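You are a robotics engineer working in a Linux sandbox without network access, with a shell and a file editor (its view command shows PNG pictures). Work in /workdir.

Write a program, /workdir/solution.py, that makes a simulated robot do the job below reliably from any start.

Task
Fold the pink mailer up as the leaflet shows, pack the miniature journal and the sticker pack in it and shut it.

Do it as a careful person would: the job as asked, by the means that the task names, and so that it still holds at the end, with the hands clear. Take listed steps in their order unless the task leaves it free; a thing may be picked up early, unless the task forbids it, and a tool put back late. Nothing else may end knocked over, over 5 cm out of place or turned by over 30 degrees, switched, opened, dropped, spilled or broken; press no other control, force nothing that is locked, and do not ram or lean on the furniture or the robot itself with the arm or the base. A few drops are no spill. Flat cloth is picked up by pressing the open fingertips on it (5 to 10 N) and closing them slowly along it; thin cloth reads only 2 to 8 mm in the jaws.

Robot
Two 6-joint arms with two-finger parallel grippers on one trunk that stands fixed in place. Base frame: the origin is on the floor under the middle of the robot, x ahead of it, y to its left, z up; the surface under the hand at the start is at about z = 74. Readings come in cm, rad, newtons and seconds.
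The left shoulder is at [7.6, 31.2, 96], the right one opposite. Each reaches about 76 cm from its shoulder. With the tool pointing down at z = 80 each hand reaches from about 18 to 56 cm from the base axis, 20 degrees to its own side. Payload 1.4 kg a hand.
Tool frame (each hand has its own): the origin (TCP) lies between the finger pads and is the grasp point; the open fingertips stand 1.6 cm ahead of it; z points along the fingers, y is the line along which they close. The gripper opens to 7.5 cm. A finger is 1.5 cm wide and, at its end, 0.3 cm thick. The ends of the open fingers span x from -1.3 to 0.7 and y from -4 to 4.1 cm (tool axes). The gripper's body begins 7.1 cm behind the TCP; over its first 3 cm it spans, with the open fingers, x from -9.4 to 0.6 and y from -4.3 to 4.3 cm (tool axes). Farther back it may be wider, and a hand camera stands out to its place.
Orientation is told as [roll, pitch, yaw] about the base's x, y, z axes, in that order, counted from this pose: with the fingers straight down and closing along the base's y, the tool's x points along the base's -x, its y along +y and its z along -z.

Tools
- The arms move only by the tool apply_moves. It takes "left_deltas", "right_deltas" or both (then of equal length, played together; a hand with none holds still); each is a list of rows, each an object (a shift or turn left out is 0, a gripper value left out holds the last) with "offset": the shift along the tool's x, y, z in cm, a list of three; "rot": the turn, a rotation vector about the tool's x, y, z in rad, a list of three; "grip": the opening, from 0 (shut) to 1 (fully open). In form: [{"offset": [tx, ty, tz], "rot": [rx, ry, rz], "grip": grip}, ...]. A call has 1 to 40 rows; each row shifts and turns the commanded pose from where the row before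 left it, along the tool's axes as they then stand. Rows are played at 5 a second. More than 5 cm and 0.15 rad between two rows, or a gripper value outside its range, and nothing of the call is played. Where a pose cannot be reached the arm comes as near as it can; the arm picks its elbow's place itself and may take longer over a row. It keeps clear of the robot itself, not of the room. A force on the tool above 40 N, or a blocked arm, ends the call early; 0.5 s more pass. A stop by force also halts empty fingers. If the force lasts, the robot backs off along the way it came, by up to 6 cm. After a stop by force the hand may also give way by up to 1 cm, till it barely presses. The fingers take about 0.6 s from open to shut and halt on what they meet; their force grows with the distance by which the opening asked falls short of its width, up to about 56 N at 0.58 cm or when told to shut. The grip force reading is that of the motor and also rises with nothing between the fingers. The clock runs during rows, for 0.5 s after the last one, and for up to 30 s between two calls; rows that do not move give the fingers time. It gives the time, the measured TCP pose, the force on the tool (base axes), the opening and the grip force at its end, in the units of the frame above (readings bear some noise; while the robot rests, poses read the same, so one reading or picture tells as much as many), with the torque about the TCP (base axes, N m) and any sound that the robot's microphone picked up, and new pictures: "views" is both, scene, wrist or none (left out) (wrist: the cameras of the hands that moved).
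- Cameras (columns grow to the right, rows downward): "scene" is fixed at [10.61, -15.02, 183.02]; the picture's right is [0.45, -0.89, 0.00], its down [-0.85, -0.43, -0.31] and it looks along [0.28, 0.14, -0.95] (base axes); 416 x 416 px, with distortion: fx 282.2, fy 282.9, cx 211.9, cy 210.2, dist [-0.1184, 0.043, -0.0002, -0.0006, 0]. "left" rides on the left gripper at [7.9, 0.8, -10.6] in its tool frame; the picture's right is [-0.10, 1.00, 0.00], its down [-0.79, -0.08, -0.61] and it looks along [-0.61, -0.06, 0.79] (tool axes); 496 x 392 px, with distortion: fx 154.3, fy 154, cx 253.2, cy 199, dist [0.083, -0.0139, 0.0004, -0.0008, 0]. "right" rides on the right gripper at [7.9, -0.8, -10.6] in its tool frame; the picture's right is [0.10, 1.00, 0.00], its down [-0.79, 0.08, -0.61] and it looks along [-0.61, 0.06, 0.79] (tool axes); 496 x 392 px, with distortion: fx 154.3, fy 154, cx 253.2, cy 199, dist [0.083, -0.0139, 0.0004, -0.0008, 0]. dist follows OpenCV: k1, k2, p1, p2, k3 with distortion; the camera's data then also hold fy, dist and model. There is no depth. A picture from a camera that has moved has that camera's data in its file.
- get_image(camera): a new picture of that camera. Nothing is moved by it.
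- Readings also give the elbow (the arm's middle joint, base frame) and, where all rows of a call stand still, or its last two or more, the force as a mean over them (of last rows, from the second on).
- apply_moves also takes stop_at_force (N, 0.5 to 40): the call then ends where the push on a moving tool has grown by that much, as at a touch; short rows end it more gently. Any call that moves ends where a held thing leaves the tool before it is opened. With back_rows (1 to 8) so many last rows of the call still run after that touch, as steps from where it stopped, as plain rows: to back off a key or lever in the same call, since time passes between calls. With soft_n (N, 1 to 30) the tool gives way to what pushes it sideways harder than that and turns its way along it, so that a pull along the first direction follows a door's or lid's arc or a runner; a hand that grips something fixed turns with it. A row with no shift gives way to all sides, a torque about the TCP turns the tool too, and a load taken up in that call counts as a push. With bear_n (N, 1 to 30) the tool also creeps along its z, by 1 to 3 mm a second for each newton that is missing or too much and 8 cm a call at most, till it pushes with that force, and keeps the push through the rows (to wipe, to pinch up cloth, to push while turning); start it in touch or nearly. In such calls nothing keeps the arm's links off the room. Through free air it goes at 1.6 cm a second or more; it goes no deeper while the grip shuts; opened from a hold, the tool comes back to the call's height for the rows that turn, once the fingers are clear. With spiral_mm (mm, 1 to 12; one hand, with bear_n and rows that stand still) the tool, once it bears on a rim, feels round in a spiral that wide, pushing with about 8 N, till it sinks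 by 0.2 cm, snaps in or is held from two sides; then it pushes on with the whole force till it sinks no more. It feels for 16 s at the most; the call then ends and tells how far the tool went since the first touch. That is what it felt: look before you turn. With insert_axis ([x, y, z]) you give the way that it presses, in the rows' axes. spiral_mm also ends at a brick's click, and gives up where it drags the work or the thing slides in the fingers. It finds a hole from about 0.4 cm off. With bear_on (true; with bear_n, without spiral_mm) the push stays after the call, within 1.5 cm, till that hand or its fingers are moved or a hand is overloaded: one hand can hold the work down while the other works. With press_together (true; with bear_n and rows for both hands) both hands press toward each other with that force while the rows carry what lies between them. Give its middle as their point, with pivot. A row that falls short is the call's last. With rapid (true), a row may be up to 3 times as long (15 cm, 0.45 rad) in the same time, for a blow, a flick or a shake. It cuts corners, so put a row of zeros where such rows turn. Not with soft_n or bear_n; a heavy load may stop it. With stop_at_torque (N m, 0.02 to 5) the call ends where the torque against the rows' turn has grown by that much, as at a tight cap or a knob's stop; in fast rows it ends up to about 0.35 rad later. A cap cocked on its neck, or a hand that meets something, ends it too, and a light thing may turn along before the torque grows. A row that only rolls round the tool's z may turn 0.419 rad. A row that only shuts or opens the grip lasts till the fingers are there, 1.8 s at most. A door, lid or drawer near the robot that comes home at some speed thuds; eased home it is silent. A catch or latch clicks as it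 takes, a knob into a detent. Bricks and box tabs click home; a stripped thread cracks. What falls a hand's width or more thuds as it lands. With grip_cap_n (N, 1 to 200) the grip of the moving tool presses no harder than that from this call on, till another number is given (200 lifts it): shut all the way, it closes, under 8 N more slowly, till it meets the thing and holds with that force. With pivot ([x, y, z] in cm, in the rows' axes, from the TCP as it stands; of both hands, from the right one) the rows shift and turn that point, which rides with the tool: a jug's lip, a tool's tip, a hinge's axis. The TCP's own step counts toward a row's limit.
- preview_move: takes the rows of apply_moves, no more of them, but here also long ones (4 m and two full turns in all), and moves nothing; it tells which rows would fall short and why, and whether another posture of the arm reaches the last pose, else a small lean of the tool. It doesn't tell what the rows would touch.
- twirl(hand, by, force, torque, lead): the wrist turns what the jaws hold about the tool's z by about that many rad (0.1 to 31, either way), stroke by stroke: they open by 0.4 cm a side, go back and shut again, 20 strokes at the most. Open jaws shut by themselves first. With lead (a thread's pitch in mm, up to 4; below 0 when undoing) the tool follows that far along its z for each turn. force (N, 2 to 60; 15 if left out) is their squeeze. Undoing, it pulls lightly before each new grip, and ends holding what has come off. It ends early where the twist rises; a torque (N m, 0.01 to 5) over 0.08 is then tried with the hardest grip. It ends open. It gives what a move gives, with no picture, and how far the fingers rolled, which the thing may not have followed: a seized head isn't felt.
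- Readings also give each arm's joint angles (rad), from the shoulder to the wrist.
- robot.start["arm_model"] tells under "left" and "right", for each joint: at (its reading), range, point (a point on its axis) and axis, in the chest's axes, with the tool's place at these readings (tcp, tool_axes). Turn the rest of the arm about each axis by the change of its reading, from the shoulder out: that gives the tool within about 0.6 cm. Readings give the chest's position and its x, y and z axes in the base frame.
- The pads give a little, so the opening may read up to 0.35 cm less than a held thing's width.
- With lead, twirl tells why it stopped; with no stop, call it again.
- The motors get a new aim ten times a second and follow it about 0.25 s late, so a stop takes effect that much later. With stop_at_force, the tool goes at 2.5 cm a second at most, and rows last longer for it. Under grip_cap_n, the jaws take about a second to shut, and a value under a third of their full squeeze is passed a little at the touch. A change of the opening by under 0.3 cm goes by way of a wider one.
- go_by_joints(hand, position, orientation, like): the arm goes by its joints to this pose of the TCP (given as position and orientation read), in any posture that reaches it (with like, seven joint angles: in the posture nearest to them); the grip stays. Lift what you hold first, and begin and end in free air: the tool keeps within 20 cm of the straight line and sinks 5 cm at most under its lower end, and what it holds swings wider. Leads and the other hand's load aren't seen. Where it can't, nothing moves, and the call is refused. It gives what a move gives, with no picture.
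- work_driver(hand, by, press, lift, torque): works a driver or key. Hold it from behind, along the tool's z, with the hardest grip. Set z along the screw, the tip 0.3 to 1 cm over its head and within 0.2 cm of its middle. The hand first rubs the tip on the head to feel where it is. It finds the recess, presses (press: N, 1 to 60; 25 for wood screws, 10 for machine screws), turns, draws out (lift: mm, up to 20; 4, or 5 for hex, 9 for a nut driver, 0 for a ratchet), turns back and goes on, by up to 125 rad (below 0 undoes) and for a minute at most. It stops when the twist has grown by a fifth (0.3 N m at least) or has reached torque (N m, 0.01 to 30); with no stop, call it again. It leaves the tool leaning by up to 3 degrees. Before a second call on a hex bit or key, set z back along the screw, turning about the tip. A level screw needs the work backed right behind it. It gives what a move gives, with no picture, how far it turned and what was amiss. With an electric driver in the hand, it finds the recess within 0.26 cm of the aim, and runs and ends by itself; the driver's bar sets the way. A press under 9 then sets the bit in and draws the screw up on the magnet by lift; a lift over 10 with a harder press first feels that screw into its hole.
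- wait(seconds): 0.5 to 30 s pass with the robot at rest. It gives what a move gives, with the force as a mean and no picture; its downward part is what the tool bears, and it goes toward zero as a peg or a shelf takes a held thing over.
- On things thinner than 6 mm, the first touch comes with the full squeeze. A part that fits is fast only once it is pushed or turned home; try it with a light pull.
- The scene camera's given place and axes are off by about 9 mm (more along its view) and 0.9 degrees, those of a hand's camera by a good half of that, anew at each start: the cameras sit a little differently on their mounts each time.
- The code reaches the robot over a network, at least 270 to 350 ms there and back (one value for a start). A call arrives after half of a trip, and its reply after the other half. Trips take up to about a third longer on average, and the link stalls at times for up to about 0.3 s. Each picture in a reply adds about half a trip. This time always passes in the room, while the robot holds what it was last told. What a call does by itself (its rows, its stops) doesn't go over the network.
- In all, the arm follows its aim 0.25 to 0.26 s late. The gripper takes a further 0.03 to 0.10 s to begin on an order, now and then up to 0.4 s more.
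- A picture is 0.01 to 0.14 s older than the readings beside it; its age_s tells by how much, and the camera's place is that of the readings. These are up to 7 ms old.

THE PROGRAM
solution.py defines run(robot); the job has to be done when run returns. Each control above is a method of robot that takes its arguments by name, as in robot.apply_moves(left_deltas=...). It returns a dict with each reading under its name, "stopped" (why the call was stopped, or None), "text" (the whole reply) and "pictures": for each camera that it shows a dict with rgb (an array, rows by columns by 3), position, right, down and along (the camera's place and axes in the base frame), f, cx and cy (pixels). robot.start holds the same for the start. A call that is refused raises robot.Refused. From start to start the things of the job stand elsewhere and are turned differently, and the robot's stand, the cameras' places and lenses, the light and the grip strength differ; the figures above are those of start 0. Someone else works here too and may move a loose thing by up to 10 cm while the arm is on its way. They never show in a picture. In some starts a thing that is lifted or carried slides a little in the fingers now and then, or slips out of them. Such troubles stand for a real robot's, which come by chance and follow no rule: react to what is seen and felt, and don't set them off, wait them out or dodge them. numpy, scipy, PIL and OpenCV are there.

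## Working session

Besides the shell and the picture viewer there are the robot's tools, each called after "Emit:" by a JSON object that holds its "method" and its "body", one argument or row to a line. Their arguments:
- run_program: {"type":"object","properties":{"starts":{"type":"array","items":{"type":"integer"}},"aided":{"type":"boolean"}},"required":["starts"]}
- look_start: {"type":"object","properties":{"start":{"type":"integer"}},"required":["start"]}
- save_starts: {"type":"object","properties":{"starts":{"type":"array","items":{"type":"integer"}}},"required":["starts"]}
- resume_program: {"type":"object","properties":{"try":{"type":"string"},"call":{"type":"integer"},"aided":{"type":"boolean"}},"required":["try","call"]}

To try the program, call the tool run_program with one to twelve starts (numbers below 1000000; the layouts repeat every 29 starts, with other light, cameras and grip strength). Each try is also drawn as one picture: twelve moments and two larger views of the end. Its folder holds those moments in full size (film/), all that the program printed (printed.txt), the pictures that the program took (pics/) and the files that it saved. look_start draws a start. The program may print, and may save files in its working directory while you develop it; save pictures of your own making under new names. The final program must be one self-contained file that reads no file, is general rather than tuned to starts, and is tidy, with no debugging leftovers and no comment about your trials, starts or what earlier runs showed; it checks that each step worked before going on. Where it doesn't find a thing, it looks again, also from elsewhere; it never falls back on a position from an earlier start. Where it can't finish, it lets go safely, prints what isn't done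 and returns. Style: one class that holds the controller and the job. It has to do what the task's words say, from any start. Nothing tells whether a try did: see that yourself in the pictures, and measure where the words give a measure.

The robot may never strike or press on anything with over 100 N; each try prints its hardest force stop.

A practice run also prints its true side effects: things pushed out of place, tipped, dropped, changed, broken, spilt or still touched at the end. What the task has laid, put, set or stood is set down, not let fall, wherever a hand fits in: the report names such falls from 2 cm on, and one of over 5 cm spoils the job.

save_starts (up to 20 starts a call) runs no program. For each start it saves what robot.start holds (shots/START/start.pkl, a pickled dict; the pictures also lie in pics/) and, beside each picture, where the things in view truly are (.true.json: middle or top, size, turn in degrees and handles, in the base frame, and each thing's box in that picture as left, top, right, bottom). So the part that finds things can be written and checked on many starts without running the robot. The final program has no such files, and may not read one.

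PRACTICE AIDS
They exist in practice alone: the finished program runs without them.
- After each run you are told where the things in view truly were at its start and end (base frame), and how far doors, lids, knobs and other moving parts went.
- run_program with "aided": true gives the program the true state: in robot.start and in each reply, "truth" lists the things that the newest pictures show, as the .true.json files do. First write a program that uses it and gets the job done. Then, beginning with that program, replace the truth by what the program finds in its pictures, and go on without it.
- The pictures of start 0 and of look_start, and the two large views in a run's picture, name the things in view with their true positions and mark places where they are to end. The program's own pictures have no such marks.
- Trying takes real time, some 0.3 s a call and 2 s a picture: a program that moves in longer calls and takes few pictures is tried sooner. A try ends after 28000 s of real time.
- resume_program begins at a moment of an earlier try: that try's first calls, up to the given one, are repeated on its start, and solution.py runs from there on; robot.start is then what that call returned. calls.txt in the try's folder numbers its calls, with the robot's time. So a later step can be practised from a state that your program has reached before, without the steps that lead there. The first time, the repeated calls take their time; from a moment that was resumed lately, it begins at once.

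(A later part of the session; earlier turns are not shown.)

Emit:
{"method": "run_program", "body": {
  "starts": [136,137,138,139,140,141,142,143,144,145,146,147]
}}

```text
start 136: the program ran to its end; ended at 1135 s after 463 calls; force stops 0; side effects: none; picture: runs/110_start136/film.png
truly, at the start (base frame, cm): pink mailer middle [41.9, 11.4, 74.1], turned -149.0 degrees; miniature journal middle [30.5, 33.4, 74.9], turned -1.0 degrees; pink mailer inside top [42.1, 11.1, 74.3], turned -149.0 degrees; sticker pack middle [35.3, -18.4, 74.8], turned 173.0 degrees; pink mailer front wall middle [37.4, 19.0, 74.1], turned to 0.0 degrees (shut 90.0, open 0.0); pink mailer right front ear middle [27.1, 12.7, 74.1], turned to -0.0 degrees (shut 90.0, open 0.0); pink mailer right inner wall middle [25.4, 1.5, 74.1], turned to 0.0 degrees (shut 90.0, open 0.0); pink mailer right wall top middle [28.2, 3.2, 74.1], turned to 0.0 degrees (shut 90.0, open 0.0); pink mailer right outer wall middle [31.0, 4.9, 74.1], turned to -0.0 degrees (shut 90.0, open 0.0); pink mailer left front ear middle [47.8, 25.2, 74.1], turned to -0.0 degrees (shut 90.0, open 0.0); pink mailer right back ear middle [36.1, -2.3, 74.1], turned to 0.0 degrees (shut 90.0, open 0.0); pink mailer left outer wall middle [52.9, 18.0, 74.1], turned to -0.0 degrees (shut 90.0, open 0.0); pink mailer right lid wing middle [41.7, -9.3, 74.1], turned to 0.0 degrees (shut 90.0, open 0.0); pink mailer left wall top middle [55.7, 19.7, 74.1], turned to 0.0 degrees (shut 90.0, open 0.0); pink mailer back wall middle [46.5, 3.8, 74.1], turned to -0.0 degrees (shut 90.0, open 0.0); pink mailer left inner wall middle [58.5, 21.4, 74.1], turned to 0.0 degrees (shut 90.0, open 0.0)
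truly, at the end (base frame, cm): pink mailer middle [35.4, -0.5, 74.1], turned -92.0 degrees; pink mailer left wall top middle [35.7, 9.0, 80.0], turned to 91.5 degrees (shut 90.0, open 0.0); pink mailer right wall top middle [35.1, -10.0, 80.1], turned to 90.0 degrees (shut 90.0, open 0.0); pink mailer left outer wall middle [35.7, 9.3, 77.1], turned to 89.5 degrees (shut 90.0, open 0.0); pink mailer left inner wall middle [35.7, 8.6, 77.1], turned to 87.8 degrees (shut 90.0, open 0.0); pink mailer right outer wall middle [35.1, -10.4, 77.1], turned to 89.5 degrees (shut 90.0, open 0.0); pink mailer left lid wing middle [35.7, 8.0, 77.7], turned to 94.9 degrees (shut 90.0, open 0.0); pink mailer right inner wall middle [35.1, -9.7, 77.1], turned to 89.3 degrees (shut 90.0, open 0.0); pink mailer right lid wing middle [35.1, -9.0, 77.7], turned to 96.0 degrees (shut 90.0, open 0.0); pink mailer lid middle [35.4, -0.5, 79.8], turned to 91.0 degrees (shut 90.0, open 0.0); pink mailer front wall middle [29.4, -0.3, 77.1], turned to 89.1 degrees (shut 90.0, open 0.0); pink mailer tuck flap middle [29.7, -0.3, 77.0], turned to 88.6 degrees (shut 90.0, open 0.0); pink mailer back wall middle [41.2, -0.7, 77.1], turned to 91.3 degrees (shut 90.0, open 0.0)
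truly, parts that move: pink mailer front wall turns from 90 (shut) to 0 (open) degrees: 0 at the start, 0 to 141.7 on the way, 89.1 at the end; pink mailer right front ear turns from 90 (shut) to 0 (open) degrees: -0 at the start, -14.5 to 140.8 on the way, 89.5 at the end; pink mailer right inner wall turns from 90 (shut) to 0 (open) degrees: 0 at the start, 0 to 111.8 on the way, 89.3 at the end; pink mailer right wall top turns from 90 (shut) to 0 (open) degrees: 0 at the start, 0 to 92.2 on the way, 90 at the end; pink mailer right outer wall turns from 90 (shut) to 0 (open) degrees: -0 at the start, -0.1 to 90.5 on the way, 89.5 at the end; pink mailer left front ear turns from 90 (shut) to 0 (open) degrees: -0 at the start, -14.5 to 140.6 on the way, 89.5 at the end; pink mailer right back ear turns from 90 (shut) to 0 (open) degrees: 0 at the start, -9.4 to 171.1 on the way, 89.5 at the end; pink mailer left outer wall turns from 90 (shut) to 0 (open) degrees: -0 at the start, -0.1 to 90.4 on the way, 89.5 at the end
The mailer is folded, packed and shut.

start 137: the program ran to its end; ended at 1139 s after 459 calls; force stops 0; side effects: none; picture: runs/110_start137/film.png
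truly, at the start (base frame, cm): pink mailer middle [48.1, -1.0, 74.1], turned -55.0 degrees; miniature journal middle [48.6, 37.7, 74.9], turned -69.0 degrees; pink mailer inside top [48.4, -0.7, 74.3], turned -55.0 degrees; sticker pack middle [37.0, -28.1, 74.8], turned -89.0 degrees; pink mailer left inner wall middle [37.0, 14.9, 74.1], turned to 0.0 degrees (shut 90.0, open 0.0); pink mailer left wall top middle [38.9, 12.2, 74.1], turned to 0.0 degrees (shut 90.0, open 0.0); pink mailer left front ear middle [34.0, 4.0, 74.1], turned to -0.0 degrees (shut 90.0, open 0.0); pink mailer left outer wall middle [40.8, 9.5, 74.1], turned to -0.0 degrees (shut 90.0, open 0.0); pink mailer left back ear middle [48.3, 13.9, 74.1], turned to 0.0 degrees (shut 90.0, open 0.0); pink mailer front wall middle [40.9, -6.0, 74.1], turned to 0.0 degrees (shut 90.0, open 0.0); pink mailer back wall middle [55.4, 4.1, 74.1], turned to -0.0 degrees (shut 90.0, open 0.0); pink mailer left lid wing middle [56.3, 18.1, 74.1], turned to 0.0 degrees (shut 90.0, open 0.0); pink mailer right front ear middle [47.9, -15.9, 74.1], turned to -0.0 degrees (shut 90.0, open 0.0); pink mailer lid middle [62.5, 9.1, 74.1], turned to -0.0 degrees (shut 90.0, open 0.0); pink mailer right outer wall middle [55.5, -11.5, 74.1], turned to -0.0 degrees (shut 90.0, open 0.0); pink mailer right wall top middle [57.3, -14.1, 74.1], turned to 0.0 degrees (shut 90.0, open 0.0)
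truly, at the end (base frame, cm): pink mailer right wall top middle [36.4, -10.2, 80.0], turned to 91.8 degrees (shut 90.0, open 0.0); pink mailer left wall top middle [36.3, 8.8, 80.0], turned to 91.8 degrees (shut 90.0, open 0.0); pink mailer right outer wall middle [36.4, -10.6, 77.1], turned to 89.5 degrees (shut 90.0, open 0.0); pink mailer left outer wall middle [36.3, 9.2, 77.1], turned to 89.5 degrees (shut 90.0, open 0.0); pink mailer right inner wall middle [36.4, -9.8, 77.1], turned to 87.5 degrees (shut 90.0, open 0.0); pink mailer left inner wall middle [36.3, 8.4, 77.1], turned to 87.5 degrees (shut 90.0, open 0.0); pink mailer right lid wing middle [36.4, -9.2, 77.6], turned to 94.8 degrees (shut 90.0, open 0.0); pink mailer left lid wing middle [36.3, 7.9, 77.6], turned to 91.8 degrees (shut 90.0, open 0.0); pink mailer lid middle [36.4, -0.7, 79.8], turned to 91.0 degrees (shut 90.0, open 0.0); pink mailer front wall middle [30.4, -0.7, 77.1], turned to 89.1 degrees (shut 90.0, open 0.0); pink mailer tuck flap middle [30.7, -0.7, 77.0], turned to 88.6 degrees (shut 90.0, open 0.0); pink mailer back wall middle [42.2, -0.6, 77.1], turned to 91.3 degrees (shut 90.0, open 0.0); leaflet middle [74.9, -43.7, 87.3], turned -82.0 degrees
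truly, parts that move: pink mailer left inner wall turns from 90 (shut) to 0 (open) degrees: 0 at the start, 0 to 112 on the way, 87.5 at the end; pink mailer left wall top turns from 90 (shut) to 0 (open) degrees: 0 at the start, 0 to 93.6 on the way, 91.8 at the end; pink mailer left front ear turns from 90 (shut) to 0 (open) degrees: -0 at the start, -13.3 to 142.1 on the way, 89.5 at the end; pink mailer left outer wall turns from 90 (shut) to 0 (open) degrees: -0 at the start, -0 to 90.4 on the way, 89.5 at the end; pink mailer left back ear turns from 90 (shut) to 0 (open) degrees: 0 at the start, -10.3 to 155.2 on the way, 89.5 at the end; pink mailer front wall turns from 90 (shut) to 0 (open) degrees: 0 at the start, 0 to 141.2 on the way, 89.1 at the end; pink mailer back wall turns from 90 (shut) to 0 (open) degrees: -0 at the start, -0.7 to 111.8 on the way, 91.3 at the end; pink mailer left lid wing turns from 90 (shut) to 0 (open) degrees: 0 at the start, 0 to 155.6 on the way, 91.8 at the end
The mailer is folded, packed and shut.

start 138: the program ran to its end; ended at 1110 s after 451 calls; force stops 0; side effects: none; picture: runs/110_start138/film.png
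truly, at the start (base frame, cm): pink mailer middle [35.2, -16.9, 74.1], turned -53.0 degrees; miniature journal middle [39.7, 18.7, 74.9], turned -74.0 degrees; pink mailer inside top [35.5, -16.7, 74.3], turned -53.0 degrees; sticker pack middle [28.0, -37.6, 74.8], turned -175.0 degrees; pink mailer left inner wall middle [23.7, -1.4, 74.1], turned to 0.0 degrees (shut 90.0, open 0.0); pink mailer left wall top middle [25.6, -4.0, 74.1], turned to 0.0 degrees (shut 90.0, open 0.0); pink mailer left outer wall middle [27.6, -6.6, 74.1], turned to -0.0 degrees (shut 90.0, open 0.0); pink mailer left back ear middle [35.0, -2.0, 74.1], turned to 0.0 degrees (shut 90.0, open 0.0); pink mailer left front ear middle [21.0, -12.4, 74.1], turned to -0.0 degrees (shut 90.0, open 0.0); pink mailer left lid wing middle [42.9, 2.4, 74.1], turned to 0.0 degrees (shut 90.0, open 0.0); pink mailer back wall middle [42.3, -11.6, 74.1], turned to -0.0 degrees (shut 90.0, open 0.0); pink mailer right front ear middle [35.4, -31.8, 74.1], turned to -0.0 degrees (shut 90.0, open 0.0); pink mailer front wall middle [28.1, -22.2, 74.1], turned to 0.0 degrees (shut 90.0, open 0.0); pink mailer lid middle [49.3, -6.4, 74.1], turned to -0.0 degrees (shut 90.0, open 0.0); pink mailer right outer wall middle [42.8, -27.2, 74.1], turned to -0.0 degrees (shut 90.0, open 0.0); pink mailer right wall top middle [44.8, -29.8, 74.1], turned to 0.0 degrees (shut 90.0, open 0.0)
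truly, at the end (base frame, cm): pink mailer right wall top middle [37.3, -10.7, 80.0], turned to 91.6 degrees (shut 90.0, open 0.0); pink mailer left wall top middle [37.4, 8.4, 80.0], turned to 91.0 degrees (shut 90.0, open 0.0); pink mailer right outer wall middle [37.2, -11.0, 77.1], turned to 89.5 degrees (shut 90.0, open 0.0); pink mailer right inner wall middle [37.3, -10.3, 77.1], turned to 87.7 degrees (shut 90.0, open 0.0); pink mailer right lid wing middle [37.3, -9.7, 77.6], turned to 94.3 degrees (shut 90.0, open 0.0); pink mailer left outer wall middle [37.4, 8.7, 77.1], turned to 89.5 degrees (shut 90.0, open 0.0); pink mailer left inner wall middle [37.4, 8.0, 77.1], turned to 88.3 degrees (shut 90.0, open 0.0); pink mailer left lid wing middle [37.4, 7.3, 77.7], turned to 95.9 degrees (shut 90.0, open 0.0); leaflet middle [65.6, -42.4, 87.3], turned -106.0 degrees; pink mailer lid middle [37.4, -1.2, 79.8], turned to 91.0 degrees (shut 90.0, open 0.0); pink mailer front wall middle [31.4, -1.1, 77.1], turned to 88.4 degrees (shut 90.0, open 0.0); pink mailer tuck flap middle [31.7, -1.1, 77.0], turned to 88.6 degrees (shut 90.0, open 0.0); pink mailer back wall middle [43.2, -1.2, 77.1], turned to 91.3 degrees (shut 90.0, open 0.0)
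truly, parts that move: pink mailer left inner wall turns from 90 (shut) to 0 (open) degrees: 0 at the start, 0 to 111.3 on the way, 88.3 at the end; pink mailer left wall top turns from 90 (shut) to 0 (open) degrees: 0 at the start, 0 to 92.6 on the way, 91 at the end; pink mailer left outer wall turns from 90 (shut) to 0 (open) degrees: -0 at the start, -0.1 to 90.4 on the way, 89.5 at the end; pink mailer left back ear turns from 90 (shut) to 0 (open) degrees: 0 at the start, -10.4 to 160.1 on the way, 89.5 at the end; pink mailer left front ear turns from 90 (shut) to 0 (open) degrees: -0 at the start, -12.7 to 141.7 on the way, 89.5 at the end; pink mailer left lid wing turns from 90 (shut) to 0 (open) degrees: 0 at the start, 0 to 162.4 on the way, 95.9 at the end; pink mailer back wall turns from 90 (shut) to 0 (open) degrees: -0 at the start, -0.5 to 141 on the way, 91.3 at the end; pink mailer right front ear turns from 90 (shut) to 0 (open) degrees: -0 at the start, -12.7 to 141.4 on the way, 89.5 at the end
The mailer is folded, packed and shut.

start 139: the program ran to its end; ended at 1202 s after 494 calls; force stops 0; side effects: none; picture: runs/110_start139/film.png
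truly, at the start (base frame, cm): pink mailer middle [51.5, 2.1, 74.1], turned 8.0 degrees; miniature journal middle [32.0, 47.2, 74.9], turned 40.0 degrees; pink mailer inside top [51.4, 2.5, 74.3], turned 8.0 degrees; sticker pack middle [43.4, -35.8, 74.8], turned 7.0 degrees; pink mailer left front ear middle [40.6, -8.1, 74.1], turned to -0.0 degrees (shut 90.0, open 0.0); pink mailer left inner wall middle [32.3, -0.4, 74.1], turned to 0.0 degrees (shut 90.0, open 0.0); pink mailer left wall top middle [35.5, 0.0, 74.1], turned to 0.0 degrees (shut 90.0, open 0.0); pink mailer left outer wall middle [38.8, 0.4, 74.1], turned to -0.0 degrees (shut 90.0, open 0.0); pink mailer front wall middle [52.6, -6.6, 74.1], turned to 0.0 degrees (shut 90.0, open 0.0); pink mailer left back ear middle [38.3, 9.2, 74.1], turned to 0.0 degrees (shut 90.0, open 0.0); pink mailer left lid wing middle [38.4, 18.2, 74.1], turned to 0.0 degrees (shut 90.0, open 0.0); pink mailer back wall middle [50.3, 10.9, 74.1], turned to -0.0 degrees (shut 90.0, open 0.0); pink mailer lid middle [49.1, 19.5, 74.1], turned to -0.0 degrees (shut 90.0, open 0.0); pink mailer right front ear middle [64.6, -4.9, 74.1], turned to -0.0 degrees (shut 90.0, open 0.0); pink mailer tuck flap middle [48.0, 27.8, 74.1], turned to -0.0 degrees (shut 90.0, open 0.0); pink mailer right outer wall middle [64.1, 3.8, 74.1], turned to -0.0 degrees (shut 90.0, open 0.0)
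truly, at the end (base frame, cm): pink mailer middle [36.9, 1.1, 74.1], turned -87.0 degrees; pink mailer left wall top middle [36.5, 10.6, 80.0], turned to 91.1 degrees (shut 90.0, open 0.0); pink mailer right wall top middle [37.4, -8.4, 80.0], turned to 91.8 degrees (shut 90.0, open 0.0); pink mailer left outer wall middle [36.4, 10.9, 77.1], turned to 89.5 degrees (shut 90.0, open 0.0); pink mailer right outer wall middle [37.4, -8.8, 77.1], turned to 89.5 degrees (shut 90.0, open 0.0); pink mailer left inner wall middle [36.5, 10.2, 77.1], turned to 88.2 degrees (shut 90.0, open 0.0); pink mailer right inner wall middle [37.3, -8.0, 77.1], turned to 87.5 degrees (shut 90.0, open 0.0); pink mailer left lid wing middle [36.5, 9.6, 77.7], turned to 95.1 degrees (shut 90.0, open 0.0); pink mailer right lid wing middle [37.3, -7.4, 77.6], turned to 94.3 degrees (shut 90.0, open 0.0); pink mailer lid middle [36.9, 1.1, 79.8], turned to 91.0 degrees (shut 90.0, open 0.0); pink mailer front wall middle [31.0, 0.8, 77.1], turned to 89.1 degrees (shut 90.0, open 0.0); pink mailer tuck flap middle [31.3, 0.8, 77.0], turned to 88.6 degrees (shut 90.0, open 0.0); pink mailer back wall middle [42.7, 1.4, 77.1], turned to 91.3 degrees (shut 90.0, open 0.0)
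truly, parts that move: pink mailer left front ear turns from 90 (shut) to 0 (open) degrees: -0 at the start, -11.7 to 141.8 on the way, 89.5 at the end; pink mailer left inner wall turns from 90 (shut) to 0 (open) degrees: 0 at the start, -0.8 to 110.4 on the way, 88.2 at the end; pink mailer left wall top turns from 90 (shut) to 0 (open) degrees: 0 at the start, -1 to 92.6 on the way, 91.1 at the end; pink mailer left outer wall turns from 90 (shut) to 0 (open) degrees: -0 at the start, -0.3 to 90.4 on the way, 89.5 at the end; pink mailer front wall turns from 90 (shut) to 0 (open) degrees: 0 at the start, 0 to 140.4 on the way, 89.1 at the end; pink mailer left back ear turns from 90 (shut) to 0 (open) degrees: 0 at the start, -11.1 to 159.4 on the way, 89.5 at the end; pink mailer left lid wing turns from 90 (shut) to 0 (open) degrees: 0 at the start, 0 to 161.5 on the way, 95.1 at the end; pink mailer back wall turns from 90 (shut) to 0 (open) degrees: -0 at the start, -0.7 to 111.3 on the way, 91.3 at the end
The mailer is folded, packed and shut.

start 140: the program ran to its end; ended at 656 s after 284 calls; force stops 0; side effects: none; picture: runs/110_start140/film.png
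truly, at the start (base frame, cm): pink mailer middle [46.6, 14.2, 74.1], turned -157.0 degrees; miniature journal middle [43.5, 35.7, 74.9], turned -124.0 degrees; pink mailer inside top [46.8, 13.8, 74.3], turned -157.0 degrees; sticker pack middle [41.0, -27.1, 74.8], turned 163.0 degrees; pink mailer right inner wall middle [28.9, 6.6, 74.1], turned to -0.0 degrees (shut 90.0, open 0.0); pink mailer right back ear middle [38.9, 1.4, 74.1], turned to 0.0 degrees (shut 90.0, open 0.0); pink mailer right wall top middle [31.9, 7.9, 74.1], turned to -0.0 degrees (shut 90.0, open 0.0); pink mailer right lid wing middle [43.6, -6.3, 74.1], turned to 0.0 degrees (shut 90.0, open 0.0); pink mailer right outer wall middle [34.9, 9.2, 74.1], turned to -0.0 degrees (shut 90.0, open 0.0); pink mailer right front ear middle [32.1, 17.5, 74.1], turned to -0.0 degrees (shut 90.0, open 0.0); pink mailer back wall middle [50.1, 6.1, 74.1], turned to -0.0 degrees (shut 90.0, open 0.0); pink mailer lid middle [53.5, -1.9, 74.1], turned to -0.0 degrees (shut 90.0, open 0.0); pink mailer tuck flap middle [56.8, -9.6, 74.1], turned to -0.0 degrees (shut 90.0, open 0.0); pink mailer front wall middle [43.2, 22.3, 74.1], turned to 0.0 degrees (shut 90.0, open 0.0); pink mailer left lid wing middle [63.6, 2.2, 74.1], turned to 0.0 degrees (shut 90.0, open 0.0); pink mailer left back ear middle [61.2, 10.9, 74.1], turned to 0.0 degrees (shut 90.0, open 0.0)
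truly, at the end (base frame, cm): pink mailer middle [40.0, -3.5, 74.1], turned -91.0 degrees; miniature journal middle [42.7, 44.2, 74.9], turned -88.0 degrees; pink mailer inside top [40.4, -3.6, 74.3], turned -91.0 degrees; sticker pack middle [43.0, -41.4, 74.8], turned 89.0 degrees; pink mailer left wall top middle [40.3, 10.3, 78.9], turned to 17.5 degrees (shut 90.0, open 0.0); pink mailer left inner wall middle [40.3, 8.6, 81.4], turned to 63.7 degrees (shut 90.0, open 0.0); pink mailer left front ear middle [36.6, 6.3, 77.2], turned to 83.6 degrees (shut 90.0, open 0.0); pink mailer left outer wall middle [40.3, 8.3, 76.4], turned to 48.4 degrees (shut 90.0, open 0.0); pink mailer left back ear middle [45.3, 6.9, 77.7], turned to 65.0 degrees (shut 90.0, open 0.0); pink mailer right inner wall middle [39.5, -22.9, 74.3], turned to -0.0 degrees (shut 90.0, open 0.0); pink mailer right front ear middle [33.4, -15.5, 76.9], turned to -0.4 degrees (shut 90.0, open 0.0); pink mailer right wall top middle [39.6, -19.6, 74.2], turned to 0.8 degrees (shut 90.0, open 0.0); pink mailer right lid wing middle [51.0, -14.7, 84.6], turned to 0.4 degrees (shut 90.0, open 0.0); pink mailer left lid wing middle [51.1, 7.0, 84.8], turned to 13.1 degrees (shut 90.0, open 0.0); pink mailer right outer wall middle [39.7, -16.3, 74.2], turned to 0.4 degrees (shut 90.0, open 0.0); pink mailer front wall middle [33.7, -3.4, 77.1], turned to 83.6 degrees (shut 90.0, open 0.0)
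truly, parts that move: pink mailer right inner wall turns from 90 (shut) to 0 (open) degrees: -0 at the start, -0 to -0 on the way, -0 at the end; pink mailer right back ear turns from 90 (shut) to 0 (open) degrees: 0 at the start, -10.1 to 0.8 on the way, -0.8 at the end; pink mailer right wall top turns from 90 (shut) to 0 (open) degrees: -0 at the start, -0 to 1.1 on the way, 0.8 at the end; pink mailer right lid wing turns from 90 (shut) to 0 (open) degrees: 0 at the start, 0 to 0.5 on the way, 0.4 at the end; pink mailer right outer wall turns from 90 (shut) to 0 (open) degrees: -0 at the start, -0.1 to 3.8 on the way, 0.4 at the end; pink mailer right front ear turns from 90 (shut) to 0 (open) degrees: -0 at the start, -13.4 to 0.9 on the way, -0.4 at the end; pink mailer back wall turns from 90 (shut) to 0 (open) degrees: -0 at the start, -0.4 to 111.9 on the way, 62.4 at the end; pink mailer lid turns from 90 (shut) to 0 (open) degrees: -0 at the start, -0.1 to 14.6 on the way, -0.1 at the end
Trouble: the left wall did not roll over.
Trouble: it found no way there; nothing moved.
Trouble: a move ended early (left hand out of reach, approached as far as the arm can: row 1 (row 1: the arm would meet the robot's body; short by 0.7 cm and 0.105 rad)).
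Trouble: a move ended early (left hand out of reach, approached as far as the arm can: row 1 (row 1: the arm would meet the robot's body; short by 0.7 cm and 0.105 rad)).
Not done: fold the left ears in and lock the left wall; press the left wall's top flat; fold the right ears in and lock the right wall; press the right wall's top flat; pack the journal; pack the sticker pack; fold the tuck flap; fold the lid's left wing; fold the lid's right wing; shut the lid.

start 141: the program ran to its end; ended at 1194 s after 488 calls; force stops 0; side effects: none; picture: runs/110_start141/film.png
truly, at the start (base frame, cm): pink mailer middle [47.8, 11.6, 74.1], turned -173.0 degrees; miniature journal middle [42.5, 31.3, 74.9], turned -128.0 degrees; pink mailer inside top [47.9, 11.2, 74.3], turned -173.0 degrees; sticker pack middle [37.3, -22.1, 74.8], turned -98.0 degrees; pink mailer right lid wing middle [39.0, -7.2, 74.1], turned to 0.0 degrees (shut 90.0, open 0.0); pink mailer right back ear middle [36.8, 1.5, 74.1], turned to 0.0 degrees (shut 90.0, open 0.0); pink mailer right inner wall middle [28.6, 9.3, 74.1], turned to -0.0 degrees (shut 90.0, open 0.0); pink mailer right wall top middle [31.8, 9.7, 74.1], turned to -0.0 degrees (shut 90.0, open 0.0); pink mailer right outer wall middle [35.1, 10.1, 74.1], turned to -0.0 degrees (shut 90.0, open 0.0); pink mailer lid middle [49.8, -5.9, 74.1], turned to -0.0 degrees (shut 90.0, open 0.0); pink mailer back wall middle [48.8, 2.7, 74.1], turned to -0.0 degrees (shut 90.0, open 0.0); pink mailer tuck flap middle [50.8, -14.1, 74.1], turned to -0.0 degrees (shut 90.0, open 0.0); pink mailer right front ear middle [34.8, 18.8, 74.1], turned to -0.0 degrees (shut 90.0, open 0.0); pink mailer front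 wall middle [46.8, 20.3, 74.1], turned to 0.0 degrees (shut 90.0, open 0.0); pink mailer left lid wing middle [60.6, -4.7, 74.1], turned to 0.0 degrees (shut 90.0, open 0.0); pink mailer left back ear middle [60.8, 4.3, 74.1], turned to 0.0 degrees (shut 90.0, open 0.0)
truly, at the end (base frame, cm): pink mailer right wall top middle [37.8, -9.5, 80.0], turned to 91.4 degrees (shut 90.0, open 0.0); pink mailer left wall top middle [37.6, 9.6, 80.0], turned to 91.1 degrees (shut 90.0, open 0.0); pink mailer right outer wall middle [37.8, -9.8, 77.1], turned to 89.5 degrees (shut 90.0, open 0.0); pink mailer left outer wall middle [37.6, 9.9, 77.1], turned to 89.5 degrees (shut 90.0, open 0.0); pink mailer right inner wall middle [37.8, -9.1, 77.1], turned to 87.9 degrees (shut 90.0, open 0.0); pink mailer right lid wing middle [37.7, -8.5, 77.6], turned to 93.6 degrees (shut 90.0, open 0.0); pink mailer left inner wall middle [37.6, 9.2, 77.1], turned to 88.2 degrees (shut 90.0, open 0.0); pink mailer left lid wing middle [37.6, 8.5, 77.7], turned to 96.6 degrees (shut 90.0, open 0.0); pink mailer lid middle [37.7, 0.0, 79.8], turned to 91.0 degrees (shut 90.0, open 0.0); pink mailer front wall middle [31.7, 0.0, 77.1], turned to 89.0 degrees (shut 90.0, open 0.0); pink mailer tuck flap middle [32.0, 0.0, 77.0], turned to 88.6 degrees (shut 90.0, open 0.0); pink mailer back wall middle [43.5, 0.1, 77.1], turned to 91.3 degrees (shut 90.0, open 0.0)
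truly, parts that move: pink mailer right lid wing turns from 90 (shut) to 0 (open) degrees: 0 at the start, 0 to 158.7 on the way, 93.6 at the end; pink mailer right back ear turns from 90 (shut) to 0 (open) degrees: 0 at the start, -10.4 to 167.4 on the way, 89.5 at the end; pink mailer right inner wall turns from 90 (shut) to 0 (open) degrees: -0 at the start, -0 to 110.7 on the way, 87.9 at the end; pink mailer right wall top turns from 90 (shut) to 0 (open) degrees: -0 at the start, -0 to 92.9 on the way, 91.4 at the end; pink mailer right outer wall turns from 90 (shut) to 0 (open) degrees: -0 at the start, -0.1 to 90.5 on the way, 89.5 at the end; pink mailer lid turns from 90 (shut) to 0 (open) degrees: -0 at the start, -13.4 to 91 on the way, 91 at the end; pink mailer back wall turns from 90 (shut) to 0 (open) degrees: -0 at the start, -0.5 to 111 on the way, 91.3 at the end; pink mailer tuck flap turns from 90 (shut) to 0 (open) degrees: -0 at the start, -0 to 128.5 on the way, 88.6 at the end
The mailer is folded, packed and shut.

start 142: the program ran to its end; ended at 1156 s after 493 calls; force stops 0; side effects: none; picture: runs/110_start142/film.png
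truly, at the start (base frame, cm): pink mailer middle [44.6, -0.7, 74.1], turned -56.0 degrees; miniature journal middle [42.0, 27.1, 74.9], turned 132.0 degrees; pink mailer inside top [45.0, -0.5, 74.3], turned -56.0 degrees; sticker pack middle [56.2, -33.2, 74.8], turned 163.0 degrees; pink mailer left front ear middle [30.6, 4.4, 74.1], turned to -0.0 degrees (shut 90.0, open 0.0); pink mailer left wall top middle [35.5, 12.6, 74.1], turned to 0.0 degrees (shut 90.0, open 0.0); pink mailer left outer wall middle [37.4, 9.9, 74.1], turned to -0.0 degrees (shut 90.0, open 0.0); pink mailer left inner wall middle [33.7, 15.2, 74.1], turned to 0.0 degrees (shut 90.0, open 0.0); pink mailer left back ear middle [45.0, 14.2, 74.1], turned to 0.0 degrees (shut 90.0, open 0.0); pink mailer front wall middle [37.4, -5.7, 74.1], turned to 0.0 degrees (shut 90.0, open 0.0); pink mailer right front ear middle [44.3, -15.6, 74.1], turned to -0.0 degrees (shut 90.0, open 0.0); pink mailer back wall middle [52.0, 4.3, 74.1], turned to -0.0 degrees (shut 90.0, open 0.0); pink mailer left lid wing middle [53.1, 18.3, 74.1], turned to 0.0 degrees (shut 90.0, open 0.0); pink mailer right outer wall middle [51.9, -11.3, 74.1], turned to -0.0 degrees (shut 90.0, open 0.0); pink mailer right wall top middle [53.7, -14.0, 74.1], turned to 0.0 degrees (shut 90.0, open 0.0); pink mailer lid middle [59.1, 9.2, 74.1], turned to -0.0 degrees (shut 90.0, open 0.0)
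truly, at the end (base frame, cm): pink mailer left wall top middle [37.0, 9.9, 80.0], turned to 91.1 degrees (shut 90.0, open 0.0); pink mailer right wall top middle [38.0, -9.1, 80.0], turned to 90.9 degrees (shut 90.0, open 0.0); pink mailer left outer wall middle [37.0, 10.3, 77.1], turned to 89.5 degrees (shut 90.0, open 0.0); pink mailer right outer wall middle [38.0, -9.4, 77.1], turned to 89.5 degrees (shut 90.0, open 0.0); pink mailer left inner wall middle [37.0, 9.6, 77.1], turned to 88.2 degrees (shut 90.0, open 0.0); pink mailer left lid wing middle [37.1, 8.8, 77.7], turned to 98.2 degrees (shut 90.0, open 0.0); pink mailer right inner wall middle [38.0, -8.7, 77.1], turned to 88.4 degrees (shut 90.0, open 0.0); pink mailer right lid wing middle [37.9, -7.9, 77.7], turned to 100.0 degrees (shut 90.0, open 0.0); pink mailer lid middle [37.5, 0.4, 79.8], turned to 91.0 degrees (shut 90.0, open 0.0); pink mailer front wall middle [31.6, 0.1, 77.1], turned to 89.1 degrees (shut 90.0, open 0.0); pink mailer tuck flap middle [31.9, 0.1, 77.0], turned to 88.6 degrees (shut 90.0, open 0.0); pink mailer back wall middle [43.3, 0.7, 77.1], turned to 91.3 degrees (shut 90.0, open 0.0)
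truly, parts that move: pink mailer left front ear turns from 90 (shut) to 0 (open) degrees: -0 at the start, -11.6 to 142.3 on the way, 89.5 at the end; pink mailer left wall top turns from 90 (shut) to 0 (open) degrees: 0 at the start, 0 to 97.5 on the way, 91.1 at the end; pink mailer left outer wall turns from 90 (shut) to 0 (open) degrees: -0 at the start, -0 to 90.4 on the way, 89.5 at the end; pink mailer left inner wall turns from 90 (shut) to 0 (open) degrees: 0 at the start, 0 to 111.9 on the way, 88.2 at the end; pink mailer left back ear turns from 90 (shut) to 0 (open) degrees: 0 at the start, -9.9 to 158.5 on the way, 89.5 at the end; pink mailer front wall turns from 90 (shut) to 0 (open) degrees: 0 at the start, -0.1 to 140.3 on the way, 89.1 at the end; pink mailer right front ear turns from 90 (shut) to 0 (open) degrees: -0 at the start, -11.6 to 141.8 on the way, 89.5 at the end; pink mailer back wall turns from 90 (shut) to 0 (open) degrees: -0 at the start, -0.9 to 111.6 on the way, 91.3 at the end
The mailer is folded, packed and shut.

start 143: the program ran to its end; ended at 1084 s after 456 calls; force stops 0; side effects: none; picture: runs/110_start143/film.png
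truly, at the start (base frame, cm): pink mailer middle [43.8, -5.7, 74.1], turned -54.0 degrees; miniature journal middle [37.8, 27.7, 74.9], turned 101.0 degrees; pink mailer inside top [44.2, -5.5, 74.3], turned -54.0 degrees; sticker pack middle [37.1, -34.4, 74.8], turned 58.0 degrees; pink mailer left inner wall middle [32.4, 9.9, 74.1], turned to 0.0 degrees (shut 90.0, open 0.0); pink mailer left wall top middle [34.3, 7.3, 74.1], turned to 0.0 degrees (shut 90.0, open 0.0); pink mailer left outer wall middle [36.3, 4.6, 74.1], turned to -0.0 degrees (shut 90.0, open 0.0); pink mailer left back ear middle [43.7, 9.2, 74.1], turned to 0.0 degrees (shut 90.0, open 0.0); pink mailer left front ear middle [29.6, -1.1, 74.1], turned to -0.0 degrees (shut 90.0, open 0.0); pink mailer left lid wing middle [51.7, 13.5, 74.1], turned to 0.0 degrees (shut 90.0, open 0.0); pink mailer right front ear middle [43.9, -20.6, 74.1], turned to -0.0 degrees (shut 90.0, open 0.0); pink mailer front wall middle [36.7, -10.9, 74.1], turned to 0.0 degrees (shut 90.0, open 0.0); pink mailer back wall middle [51.0, -0.5, 74.1], turned to -0.0 degrees (shut 90.0, open 0.0); pink mailer right outer wall middle [51.4, -16.0, 74.1], turned to -0.0 degrees (shut 90.0, open 0.0); pink mailer right wall top middle [53.3, -18.7, 74.1], turned to 0.0 degrees (shut 90.0, open 0.0); pink mailer lid middle [58.0, 4.6, 74.1], turned to -0.0 degrees (shut 90.0, open 0.0)
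truly, at the end (base frame, cm): pink mailer middle [39.8, 0.2, 74.1], turned -88.0 degrees; pink mailer right wall top middle [40.2, -9.3, 80.0], turned to 91.2 degrees (shut 90.0, open 0.0); pink mailer left wall top middle [39.5, 9.7, 80.0], turned to 90.9 degrees (shut 90.0, open 0.0); pink mailer right outer wall middle [40.2, -9.6, 77.1], turned to 89.5 degrees (shut 90.0, open 0.0); pink mailer left outer wall middle [39.5, 10.1, 77.1], turned to 89.5 degrees (shut 90.0, open 0.0); pink mailer right inner wall middle [40.2, -8.9, 77.1], turned to 88.1 degrees (shut 90.0, open 0.0); pink mailer right lid wing middle [40.1, -8.2, 77.7], turned to 97.4 degrees (shut 90.0, open 0.0); pink mailer left inner wall middle [39.5, 9.3, 77.1], turned to 88.4 degrees (shut 90.0, open 0.0); pink mailer left lid wing middle [39.5, 8.6, 77.7], turned to 98.8 degrees (shut 90.0, open 0.0); pink mailer lid middle [39.8, 0.2, 79.8], turned to 91.0 degrees (shut 90.0, open 0.0); pink mailer front wall middle [33.9, 0.0, 77.1], turned to 89.0 degrees (shut 90.0, open 0.0); pink mailer tuck flap middle [34.2, 0.0, 77.0], turned to 88.6 degrees (shut 90.0, open 0.0); pink mailer back wall middle [45.7, 0.4, 77.1], turned to 91.3 degrees (shut 90.0, open 0.0)
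truly, parts that move: pink mailer left inner wall turns from 90 (shut) to 0 (open) degrees: 0 at the start, 0 to 111.5 on the way, 88.4 at the end; pink mailer left wall top turns from 90 (shut) to 0 (open) degrees: 0 at the start, 0 to 93.3 on the way, 90.9 at the end; pink mailer left outer wall turns from 90 (shut) to 0 (open) degrees: -0 at the start, -0.3 to 90.4 on the way, 89.5 at the end; pink mailer left back ear turns from 90 (shut) to 0 (open) degrees: 0 at the start, -10.7 to 154.8 on the way, 89.5 at the end; pink mailer left front ear turns from 90 (shut) to 0 (open) degrees: -0 at the start, -18.2 to 140.9 on the way, 89.5 at the end; pink mailer left lid wing turns from 90 (shut) to 0 (open) degrees: 0 at the start, 0 to 168 on the way, 98.8 at the end; pink mailer right front ear turns from 90 (shut) to 0 (open) degrees: -0 at the start, -18.2 to 140.9 on the way, 89.5 at the end; pink mailer front wall turns from 90 (shut) to 0 (open) degrees: 0 at the start, 0 to 142.9 on the way, 89 at the end
The mailer is folded, packed and shut.

start 144: the program ran to its end; ended at 1080 s after 455 calls; force stops 0; side effects: none; picture: runs/110_start144/film.png
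truly, at the start (base frame, cm): pink mailer middle [44.7, 1.8, 74.1], turned -83.0 degrees; miniature journal middle [44.5, 45.1, 74.9], turned -84.0 degrees; pink mailer inside top [45.1, 1.8, 74.3], turned -83.0 degrees; sticker pack middle [32.1, -39.2, 74.8], turned -132.0 degrees; pink mailer right front ear middle [37.4, -11.2, 74.1], turned to -0.0 degrees (shut 90.0, open 0.0); pink mailer front wall middle [35.9, 0.8, 74.1], turned to 0.0 degrees (shut 90.0, open 0.0); pink mailer right outer wall middle [46.2, -10.9, 74.1], turned to -0.0 degrees (shut 90.0, open 0.0); pink mailer right wall top middle [46.5, -14.2, 74.1], turned to 0.0 degrees (shut 90.0, open 0.0); pink mailer left front ear middle [34.6, 12.8, 74.1], turned to -0.0 degrees (shut 90.0, open 0.0); pink mailer right inner wall middle [46.9, -17.4, 74.1], turned to 0.0 degrees (shut 90.0, open 0.0); pink mailer left outer wall middle [43.2, 14.5, 74.1], turned to -0.0 degrees (shut 90.0, open 0.0); pink mailer right back ear middle [54.7, -9.2, 74.1], turned to 0.0 degrees (shut 90.0, open 0.0); pink mailer back wall middle [53.5, 2.8, 74.1], turned to -0.0 degrees (shut 90.0, open 0.0); pink mailer left wall top middle [42.9, 17.8, 74.1], turned to 0.0 degrees (shut 90.0, open 0.0); pink mailer left inner wall middle [42.5, 21.0, 74.1], turned to 0.0 degrees (shut 90.0, open 0.0); pink mailer left back ear middle [52.0, 14.8, 74.1], turned to 0.0 degrees (shut 90.0, open 0.0)
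truly, at the end (base frame, cm): pink mailer right wall top middle [36.6, -9.6, 80.0], turned to 92.2 degrees (shut 90.0, open 0.0); pink mailer left wall top middle [36.2, 9.4, 80.0], turned to 91.6 degrees (shut 90.0, open 0.0); pink mailer right outer wall middle [36.6, -10.0, 77.1], turned to 89.5 degrees (shut 90.0, open 0.0); pink mailer left outer wall middle [36.2, 9.8, 77.1], turned to 89.5 degrees (shut 90.0, open 0.0); pink mailer right inner wall middle [36.6, -9.2, 77.1], turned to 87.1 degrees (shut 90.0, open 0.0); pink mailer left inner wall middle [36.2, 9.0, 77.1], turned to 87.8 degrees (shut 90.0, open 0.0); pink mailer right lid wing middle [36.6, -8.6, 77.6], turned to 95.0 degrees (shut 90.0, open 0.0); pink mailer left lid wing middle [36.3, 8.3, 77.7], turned to 98.2 degrees (shut 90.0, open 0.0); pink mailer lid middle [36.5, -0.1, 79.8], turned to 91.0 degrees (shut 90.0, open 0.0); pink mailer front wall middle [30.5, -0.2, 77.1], turned to 88.8 degrees (shut 90.0, open 0.0); pink mailer tuck flap middle [30.8, -0.2, 77.0], turned to 88.6 degrees (shut 90.0, open 0.0); leaflet middle [67.4, -42.1, 87.3], turned -102.0 degrees; pink mailer back wall middle [42.3, 0.0, 77.1], turned to 91.3 degrees (shut 90.0, open 0.0)
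truly, parts that move: pink mailer right front ear turns from 90 (shut) to 0 (open) degrees: -0 at the start, -16.5 to 141.7 on the way, 89.5 at the end; pink mailer front wall turns from 90 (shut) to 0 (open) degrees: 0 at the start, 0 to 142.3 on the way, 88.8 at the end; pink mailer right outer wall turns from 90 (shut) to 0 (open) degrees: -0 at the start, -0.1 to 90.5 on the way, 89.5 at the end; pink mailer right wall top turns from 90 (shut) to 0 (open) degrees: 0 at the start, 0 to 94.1 on the way, 92.2 at the end; pink mailer left front ear turns from 90 (shut) to 0 (open) degrees: -0 at the start, -16.5 to 141 on the way, 89.5 at the end; pink mailer right inner wall turns from 90 (shut) to 0 (open) degrees: 0 at the start, 0 to 111.9 on the way, 87.1 at the end; pink mailer left outer wall turns from 90 (shut) to 0 (open) degrees: -0 at the start, -0 to 90.4 on the way, 89.5 at the end; pink mailer right back ear turns from 90 (shut) to 0 (open) degrees: 0 at the start, -10.5 to 169.6 on the way, 89.5 at the end
The mailer is folded, packed and shut.

start 145: the program ran to its end; ended at 1133 s after 464 calls; force stops 0; side effects: none; picture: runs/110_start145/film.png
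truly, at the start (base frame, cm): pink mailer middle [35.0, 1.2, 74.1], turned -55.0 degrees; miniature journal middle [53.3, 29.2, 74.9], turned 120.0 degrees; pink mailer inside top [35.3, 1.4, 74.3], turned -55.0 degrees; sticker pack middle [38.1, -25.6, 74.8], turned -54.0 degrees; pink mailer left lid wing middle [43.3, 20.2, 74.1], turned to 0.0 degrees (shut 90.0, open 0.0); pink mailer right front ear middle [34.7, -13.8, 74.1], turned to -0.0 degrees (shut 90.0, open 0.0); pink mailer left inner wall middle [24.0, 17.0, 74.1], turned to 0.0 degrees (shut 90.0, open 0.0); pink mailer left back ear middle [35.2, 16.1, 74.1], turned to 0.0 degrees (shut 90.0, open 0.0); pink mailer right inner wall middle [46.0, -14.7, 74.1], turned to 0.0 degrees (shut 90.0, open 0.0)
truly, at the end (base frame, cm): pink mailer right wall top middle [36.9, -9.5, 80.0], turned to 91.9 degrees (shut 90.0, open 0.0); pink mailer left wall top middle [36.1, 9.5, 80.0], turned to 91.3 degrees (shut 90.0, open 0.0); pink mailer right outer wall middle [36.9, -9.8, 77.1], turned to 89.5 degrees (shut 90.0, open 0.0); pink mailer left outer wall middle [36.1, 9.8, 77.1], turned to 89.5 degrees (shut 90.0, open 0.0); pink mailer right inner wall middle [36.9, -9.1, 77.1], turned to 87.4 degrees (shut 90.0, open 0.0); pink mailer right lid wing middle [36.8, -8.4, 77.7], turned to 96.6 degrees (shut 90.0, open 0.0); pink mailer left inner wall middle [36.1, 9.1, 77.1], turned to 88.0 degrees (shut 90.0, open 0.0); pink mailer left lid wing middle [36.2, 8.4, 77.7], turned to 96.6 degrees (shut 90.0, open 0.0); pink mailer lid middle [36.5, 0.0, 79.8], turned to 91.0 degrees (shut 90.0, open 0.0); pink mailer front wall middle [30.6, -0.2, 77.1], turned to 88.9 degrees (shut 90.0, open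 0.0); pink mailer tuck flap middle [30.9, -0.2, 77.0], turned to 88.6 degrees (shut 90.0, open 0.0); leaflet middle [70.2, -31.9, 87.3], turned -99.0 degrees; pink mailer back wall middle [42.3, 0.2, 77.1], turned to 91.3 degrees (shut 90.0, open 0.0)
truly, parts that move: pink mailer left lid wing turns from 90 (shut) to 0 (open) degrees: 0 at the start, 0 to 164.4 on the way, 96.6 at the end; pink mailer right front ear turns from 90 (shut) to 0 (open) degrees: -0 at the start, -11 to 142.1 on the way, 89.5 at the end; pink mailer left inner wall turns from 90 (shut) to 0 (open) degrees: 0 at the start, 0 to 110.7 on the way, 88 at the end; pink mailer left back ear turns from 90 (shut) to 0 (open) degrees: 0 at the start, -10.5 to 156.9 on the way, 89.5 at the end; pink mailer right inner wall turns from 90 (shut) to 0 (open) degrees: 0 at the start, 0 to 111.7 on the way, 87.4 at the end; pink mailer left wall top turns from 90 (shut) to 0 (open) degrees: 0 at the start, 0 to 92.8 on the way, 91.3 at the end; pink mailer left outer wall turns from 90 (shut) to 0 (open) degrees: -0 at the start, -0.3 to 90.4 on the way, 89.5 at the end; pink mailer right wall top turns from 90 (shut) to 0 (open) degrees: 0 at the start, 0 to 93.5 on the way, 91.9 at the end
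The mailer is folded, packed and shut.

start 146: the program ran to its end; ended at 1118 s after 451 calls; force stops 1, the hardest at 40 N; side effects: none; picture: runs/110_start146/film.png
truly, at the start (base frame, cm): pink mailer middle [37.6, -0.7, 74.1], turned -84.0 degrees; miniature journal middle [31.5, 42.5, 74.9], turned 28.0 degrees; pink mailer inside top [38.0, -0.7, 74.3], turned -84.0 degrees; sticker pack middle [26.7, -28.2, 74.8], turned 44.0 degrees; pink mailer left inner wall middle [35.6, 18.5, 74.1], turned to 0.0 degrees (shut 90.0, open 0.0); pink mailer right front ear middle [30.2, -13.7, 74.1], turned to -0.0 degrees (shut 90.0, open 0.0); pink mailer left wall top middle [35.9, 15.3, 74.1], turned to 0.0 degrees (shut 90.0, open 0.0); pink mailer left outer wall middle [36.2, 12.0, 74.1], turned to -0.0 degrees (shut 90.0, open 0.0); pink mailer right outer wall middle [38.9, -13.4, 74.1], turned to -0.0 degrees (shut 90.0, open 0.0); pink mailer front wall middle [28.8, -1.6, 74.1], turned to 0.0 degrees (shut 90.0, open 0.0); pink mailer right wall top middle [39.2, -16.7, 74.1], turned to 0.0 degrees (shut 90.0, open 0.0); pink mailer left front ear middle [27.6, 10.4, 74.1], turned to -0.0 degrees (shut 90.0, open 0.0); pink mailer left back ear middle [45.0, 12.2, 74.1], turned to 0.0 degrees (shut 90.0, open 0.0); pink mailer right inner wall middle [39.6, -19.9, 74.1], turned to 0.0 degrees (shut 90.0, open 0.0); pink mailer right back ear middle [47.5, -11.8, 74.1], turned to 0.0 degrees (shut 90.0, open 0.0); pink mailer back wall middle [46.4, 0.2, 74.1], turned to -0.0 degrees (shut 90.0, open 0.0)
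truly, at the end (base frame, cm): pink mailer left wall top middle [37.7, 9.9, 80.0], turned to 91.3 degrees (shut 90.0, open 0.0); pink mailer right wall top middle [37.9, -9.2, 80.1], turned to 90.3 degrees (shut 90.0, open 0.0); pink mailer left outer wall middle [37.7, 10.2, 77.1], turned to 89.5 degrees (shut 90.0, open 0.0); pink mailer right outer wall middle [37.9, -9.5, 77.1], turned to 89.5 degrees (shut 90.0, open 0.0); pink mailer left inner wall middle [37.7, 9.5, 77.1], turned to 88.0 degrees (shut 90.0, open 0.0); pink mailer right inner wall middle [37.9, -8.8, 77.1], turned to 89.0 degrees (shut 90.0, open 0.0); pink mailer left lid wing middle [37.7, 8.8, 77.7], turned to 95.3 degrees (shut 90.0, open 0.0); pink mailer right lid wing middle [37.9, -8.2, 77.6], turned to 94.3 degrees (shut 90.0, open 0.0); pink mailer lid middle [37.8, 0.3, 79.8], turned to 91.0 degrees (shut 90.0, open 0.0); pink mailer front wall middle [31.8, 0.3, 77.1], turned to 89.0 degrees (shut 90.0, open 0.0); pink mailer tuck flap middle [32.1, 0.3, 77.0], turned to 88.6 degrees (shut 90.0, open 0.0); pink mailer back wall middle [43.6, 0.4, 77.1], turned to 91.3 degrees (shut 90.0, open 0.0); leaflet middle [75.9, -27.4, 87.3], turned -94.0 degrees
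truly, parts that move: pink mailer left inner wall turns from 90 (shut) to 0 (open) degrees: 0 at the start, 0 to 112.3 on the way, 88 at the end; pink mailer right front ear turns from 90 (shut) to 0 (open) degrees: -0 at the start, -15.3 to 140.2 on the way, 89.5 at the end; pink mailer left wall top turns from 90 (shut) to 0 (open) degrees: 0 at the start, 0 to 93 on the way, 91.3 at the end; pink mailer left outer wall turns from 90 (shut) to 0 (open) degrees: -0 at the start, -0 to 90.4 on the way, 89.5 at the end; pink mailer right outer wall turns from 90 (shut) to 0 (open) degrees: -0 at the start, -0.1 to 90.5 on the way, 89.5 at the end; pink mailer front wall turns from 90 (shut) to 0 (open) degrees: 0 at the start, 0 to 142.1 on the way, 89 at the end; pink mailer right wall top turns from 90 (shut) to 0 (open) degrees: 0 at the start, 0 to 92.1 on the way, 90.3 at the end; pink mailer left front ear turns from 90 (shut) to 0 (open) degrees: -0 at the start, -15.3 to 141.3 on the way, 89.5 at the end
The mailer is folded, packed and shut.

start 147: the program ran to its end; ended at 1162 s after 481 calls; force stops 0; side effects: none; picture: runs/110_start147/film.png
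truly, at the start (base frame, cm): pink mailer middle [40.0, -1.1, 74.1], turned 38.0 degrees; miniature journal middle [44.2, 32.2, 74.9], turned 25.0 degrees; pink mailer inside top [39.7, -0.8, 74.3], turned 38.0 degrees; sticker pack middle [52.2, -24.7, 74.8], turned -94.0 degrees; pink mailer lid middle [29.3, 12.8, 74.1], turned to -0.0 degrees (shut 90.0, open 0.0); pink mailer tuck flap middle [24.2, 19.4, 74.1], turned to -0.0 degrees (shut 90.0, open 0.0); pink mailer right lid wing middle [37.8, 19.5, 74.1], turned to 0.0 degrees (shut 90.0, open 0.0); pink mailer back wall middle [34.6, 5.9, 74.1], turned to -0.0 degrees (shut 90.0, open 0.0); pink mailer left lid wing middle [20.6, 6.2, 74.1], turned to 0.0 degrees (shut 90.0, open 0.0); pink mailer right back ear middle [44.3, 13.2, 74.1], turned to 0.0 degrees (shut 90.0, open 0.0); pink mailer left back ear middle [25.1, -1.6, 74.1], turned to 0.0 degrees (shut 90.0, open 0.0); pink mailer right outer wall middle [50.1, 6.7, 74.1], turned to -0.0 degrees (shut 90.0, open 0.0); pink mailer right wall top middle [52.7, 8.7, 74.1], turned to 0.0 degrees (shut 90.0, open 0.0); pink mailer left outer wall middle [29.8, -8.9, 74.1], turned to -0.0 degrees (shut 90.0, open 0.0); pink mailer right inner wall middle [55.3, 10.7, 74.1], turned to 0.0 degrees (shut 90.0, open 0.0); pink mailer left wall top middle [27.2, -10.9, 74.1], turned to 0.0 degrees (shut 90.0, open 0.0)
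truly, at the end (base frame, cm): pink mailer left wall top middle [37.3, 9.1, 80.0], turned to 92.4 degrees (shut 90.0, open 0.0); pink mailer left outer wall middle [37.3, 9.5, 77.1], turned to 89.5 degrees (shut 90.0, open 0.0); pink mailer right wall top middle [37.4, -9.9, 80.0], turned to 91.9 degrees (shut 90.0, open 0.0); pink mailer left inner wall middle [37.3, 8.8, 77.1], turned to 86.9 degrees (shut 90.0, open 0.0); pink mailer left lid wing middle [37.3, 8.1, 77.7], turned to 96.5 degrees (shut 90.0, open 0.0); pink mailer right outer wall middle [37.4, -10.2, 77.1], turned to 89.5 degrees (shut 90.0, open 0.0); pink mailer right inner wall middle [37.4, -9.5, 77.1], turned to 87.4 degrees (shut 90.0, open 0.0); pink mailer right lid wing middle [37.4, -8.8, 77.7], turned to 96.5 degrees (shut 90.0, open 0.0); pink mailer lid middle [37.3, -0.4, 79.8], turned to 91.0 degrees (shut 90.0, open 0.0); pink mailer front wall middle [31.4, -0.4, 77.1], turned to 89.1 degrees (shut 90.0, open 0.0); pink mailer tuck flap middle [31.7, -0.4, 77.0], turned to 88.6 degrees (shut 90.0, open 0.0); pink mailer back wall middle [43.2, -0.3, 77.1], turned to 91.3 degrees (shut 90.0, open 0.0)
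truly, parts that move: pink mailer lid turns from 90 (shut) to 0 (open) degrees: -0 at the start, -15.7 to 91 on the way, 91 at the end; pink mailer tuck flap turns from 90 (shut) to 0 (open) degrees: -0 at the start, -0 to 125.5 on the way, 88.6 at the end; pink mailer right lid wing turns from 90 (shut) to 0 (open) degrees: 0 at the start, 0 to 165.1 on the way, 96.5 at the end; pink mailer back wall turns from 90 (shut) to 0 (open) degrees: -0 at the start, -0.5 to 110.4 on the way, 91.3 at the end; pink mailer left lid wing turns from 90 (shut) to 0 (open) degrees: 0 at the start, 0 to 165.4 on the way, 96.5 at the end; pink mailer right back ear turns from 90 (shut) to 0 (open) degrees: 0 at the start, -10.4 to 169.7 on the way, 89.5 at the end; pink mailer left back ear turns from 90 (shut) to 0 (open) degrees: 0 at the start, -10.4 to 160.1 on the way, 89.5 at the end; pink mailer right outer wall turns from 90 (shut) to 0 (open) degrees: -0 at the start, -0.1 to 90.5 on the way, 89.5 at the end
The mailer is folded, packed and shut.
```

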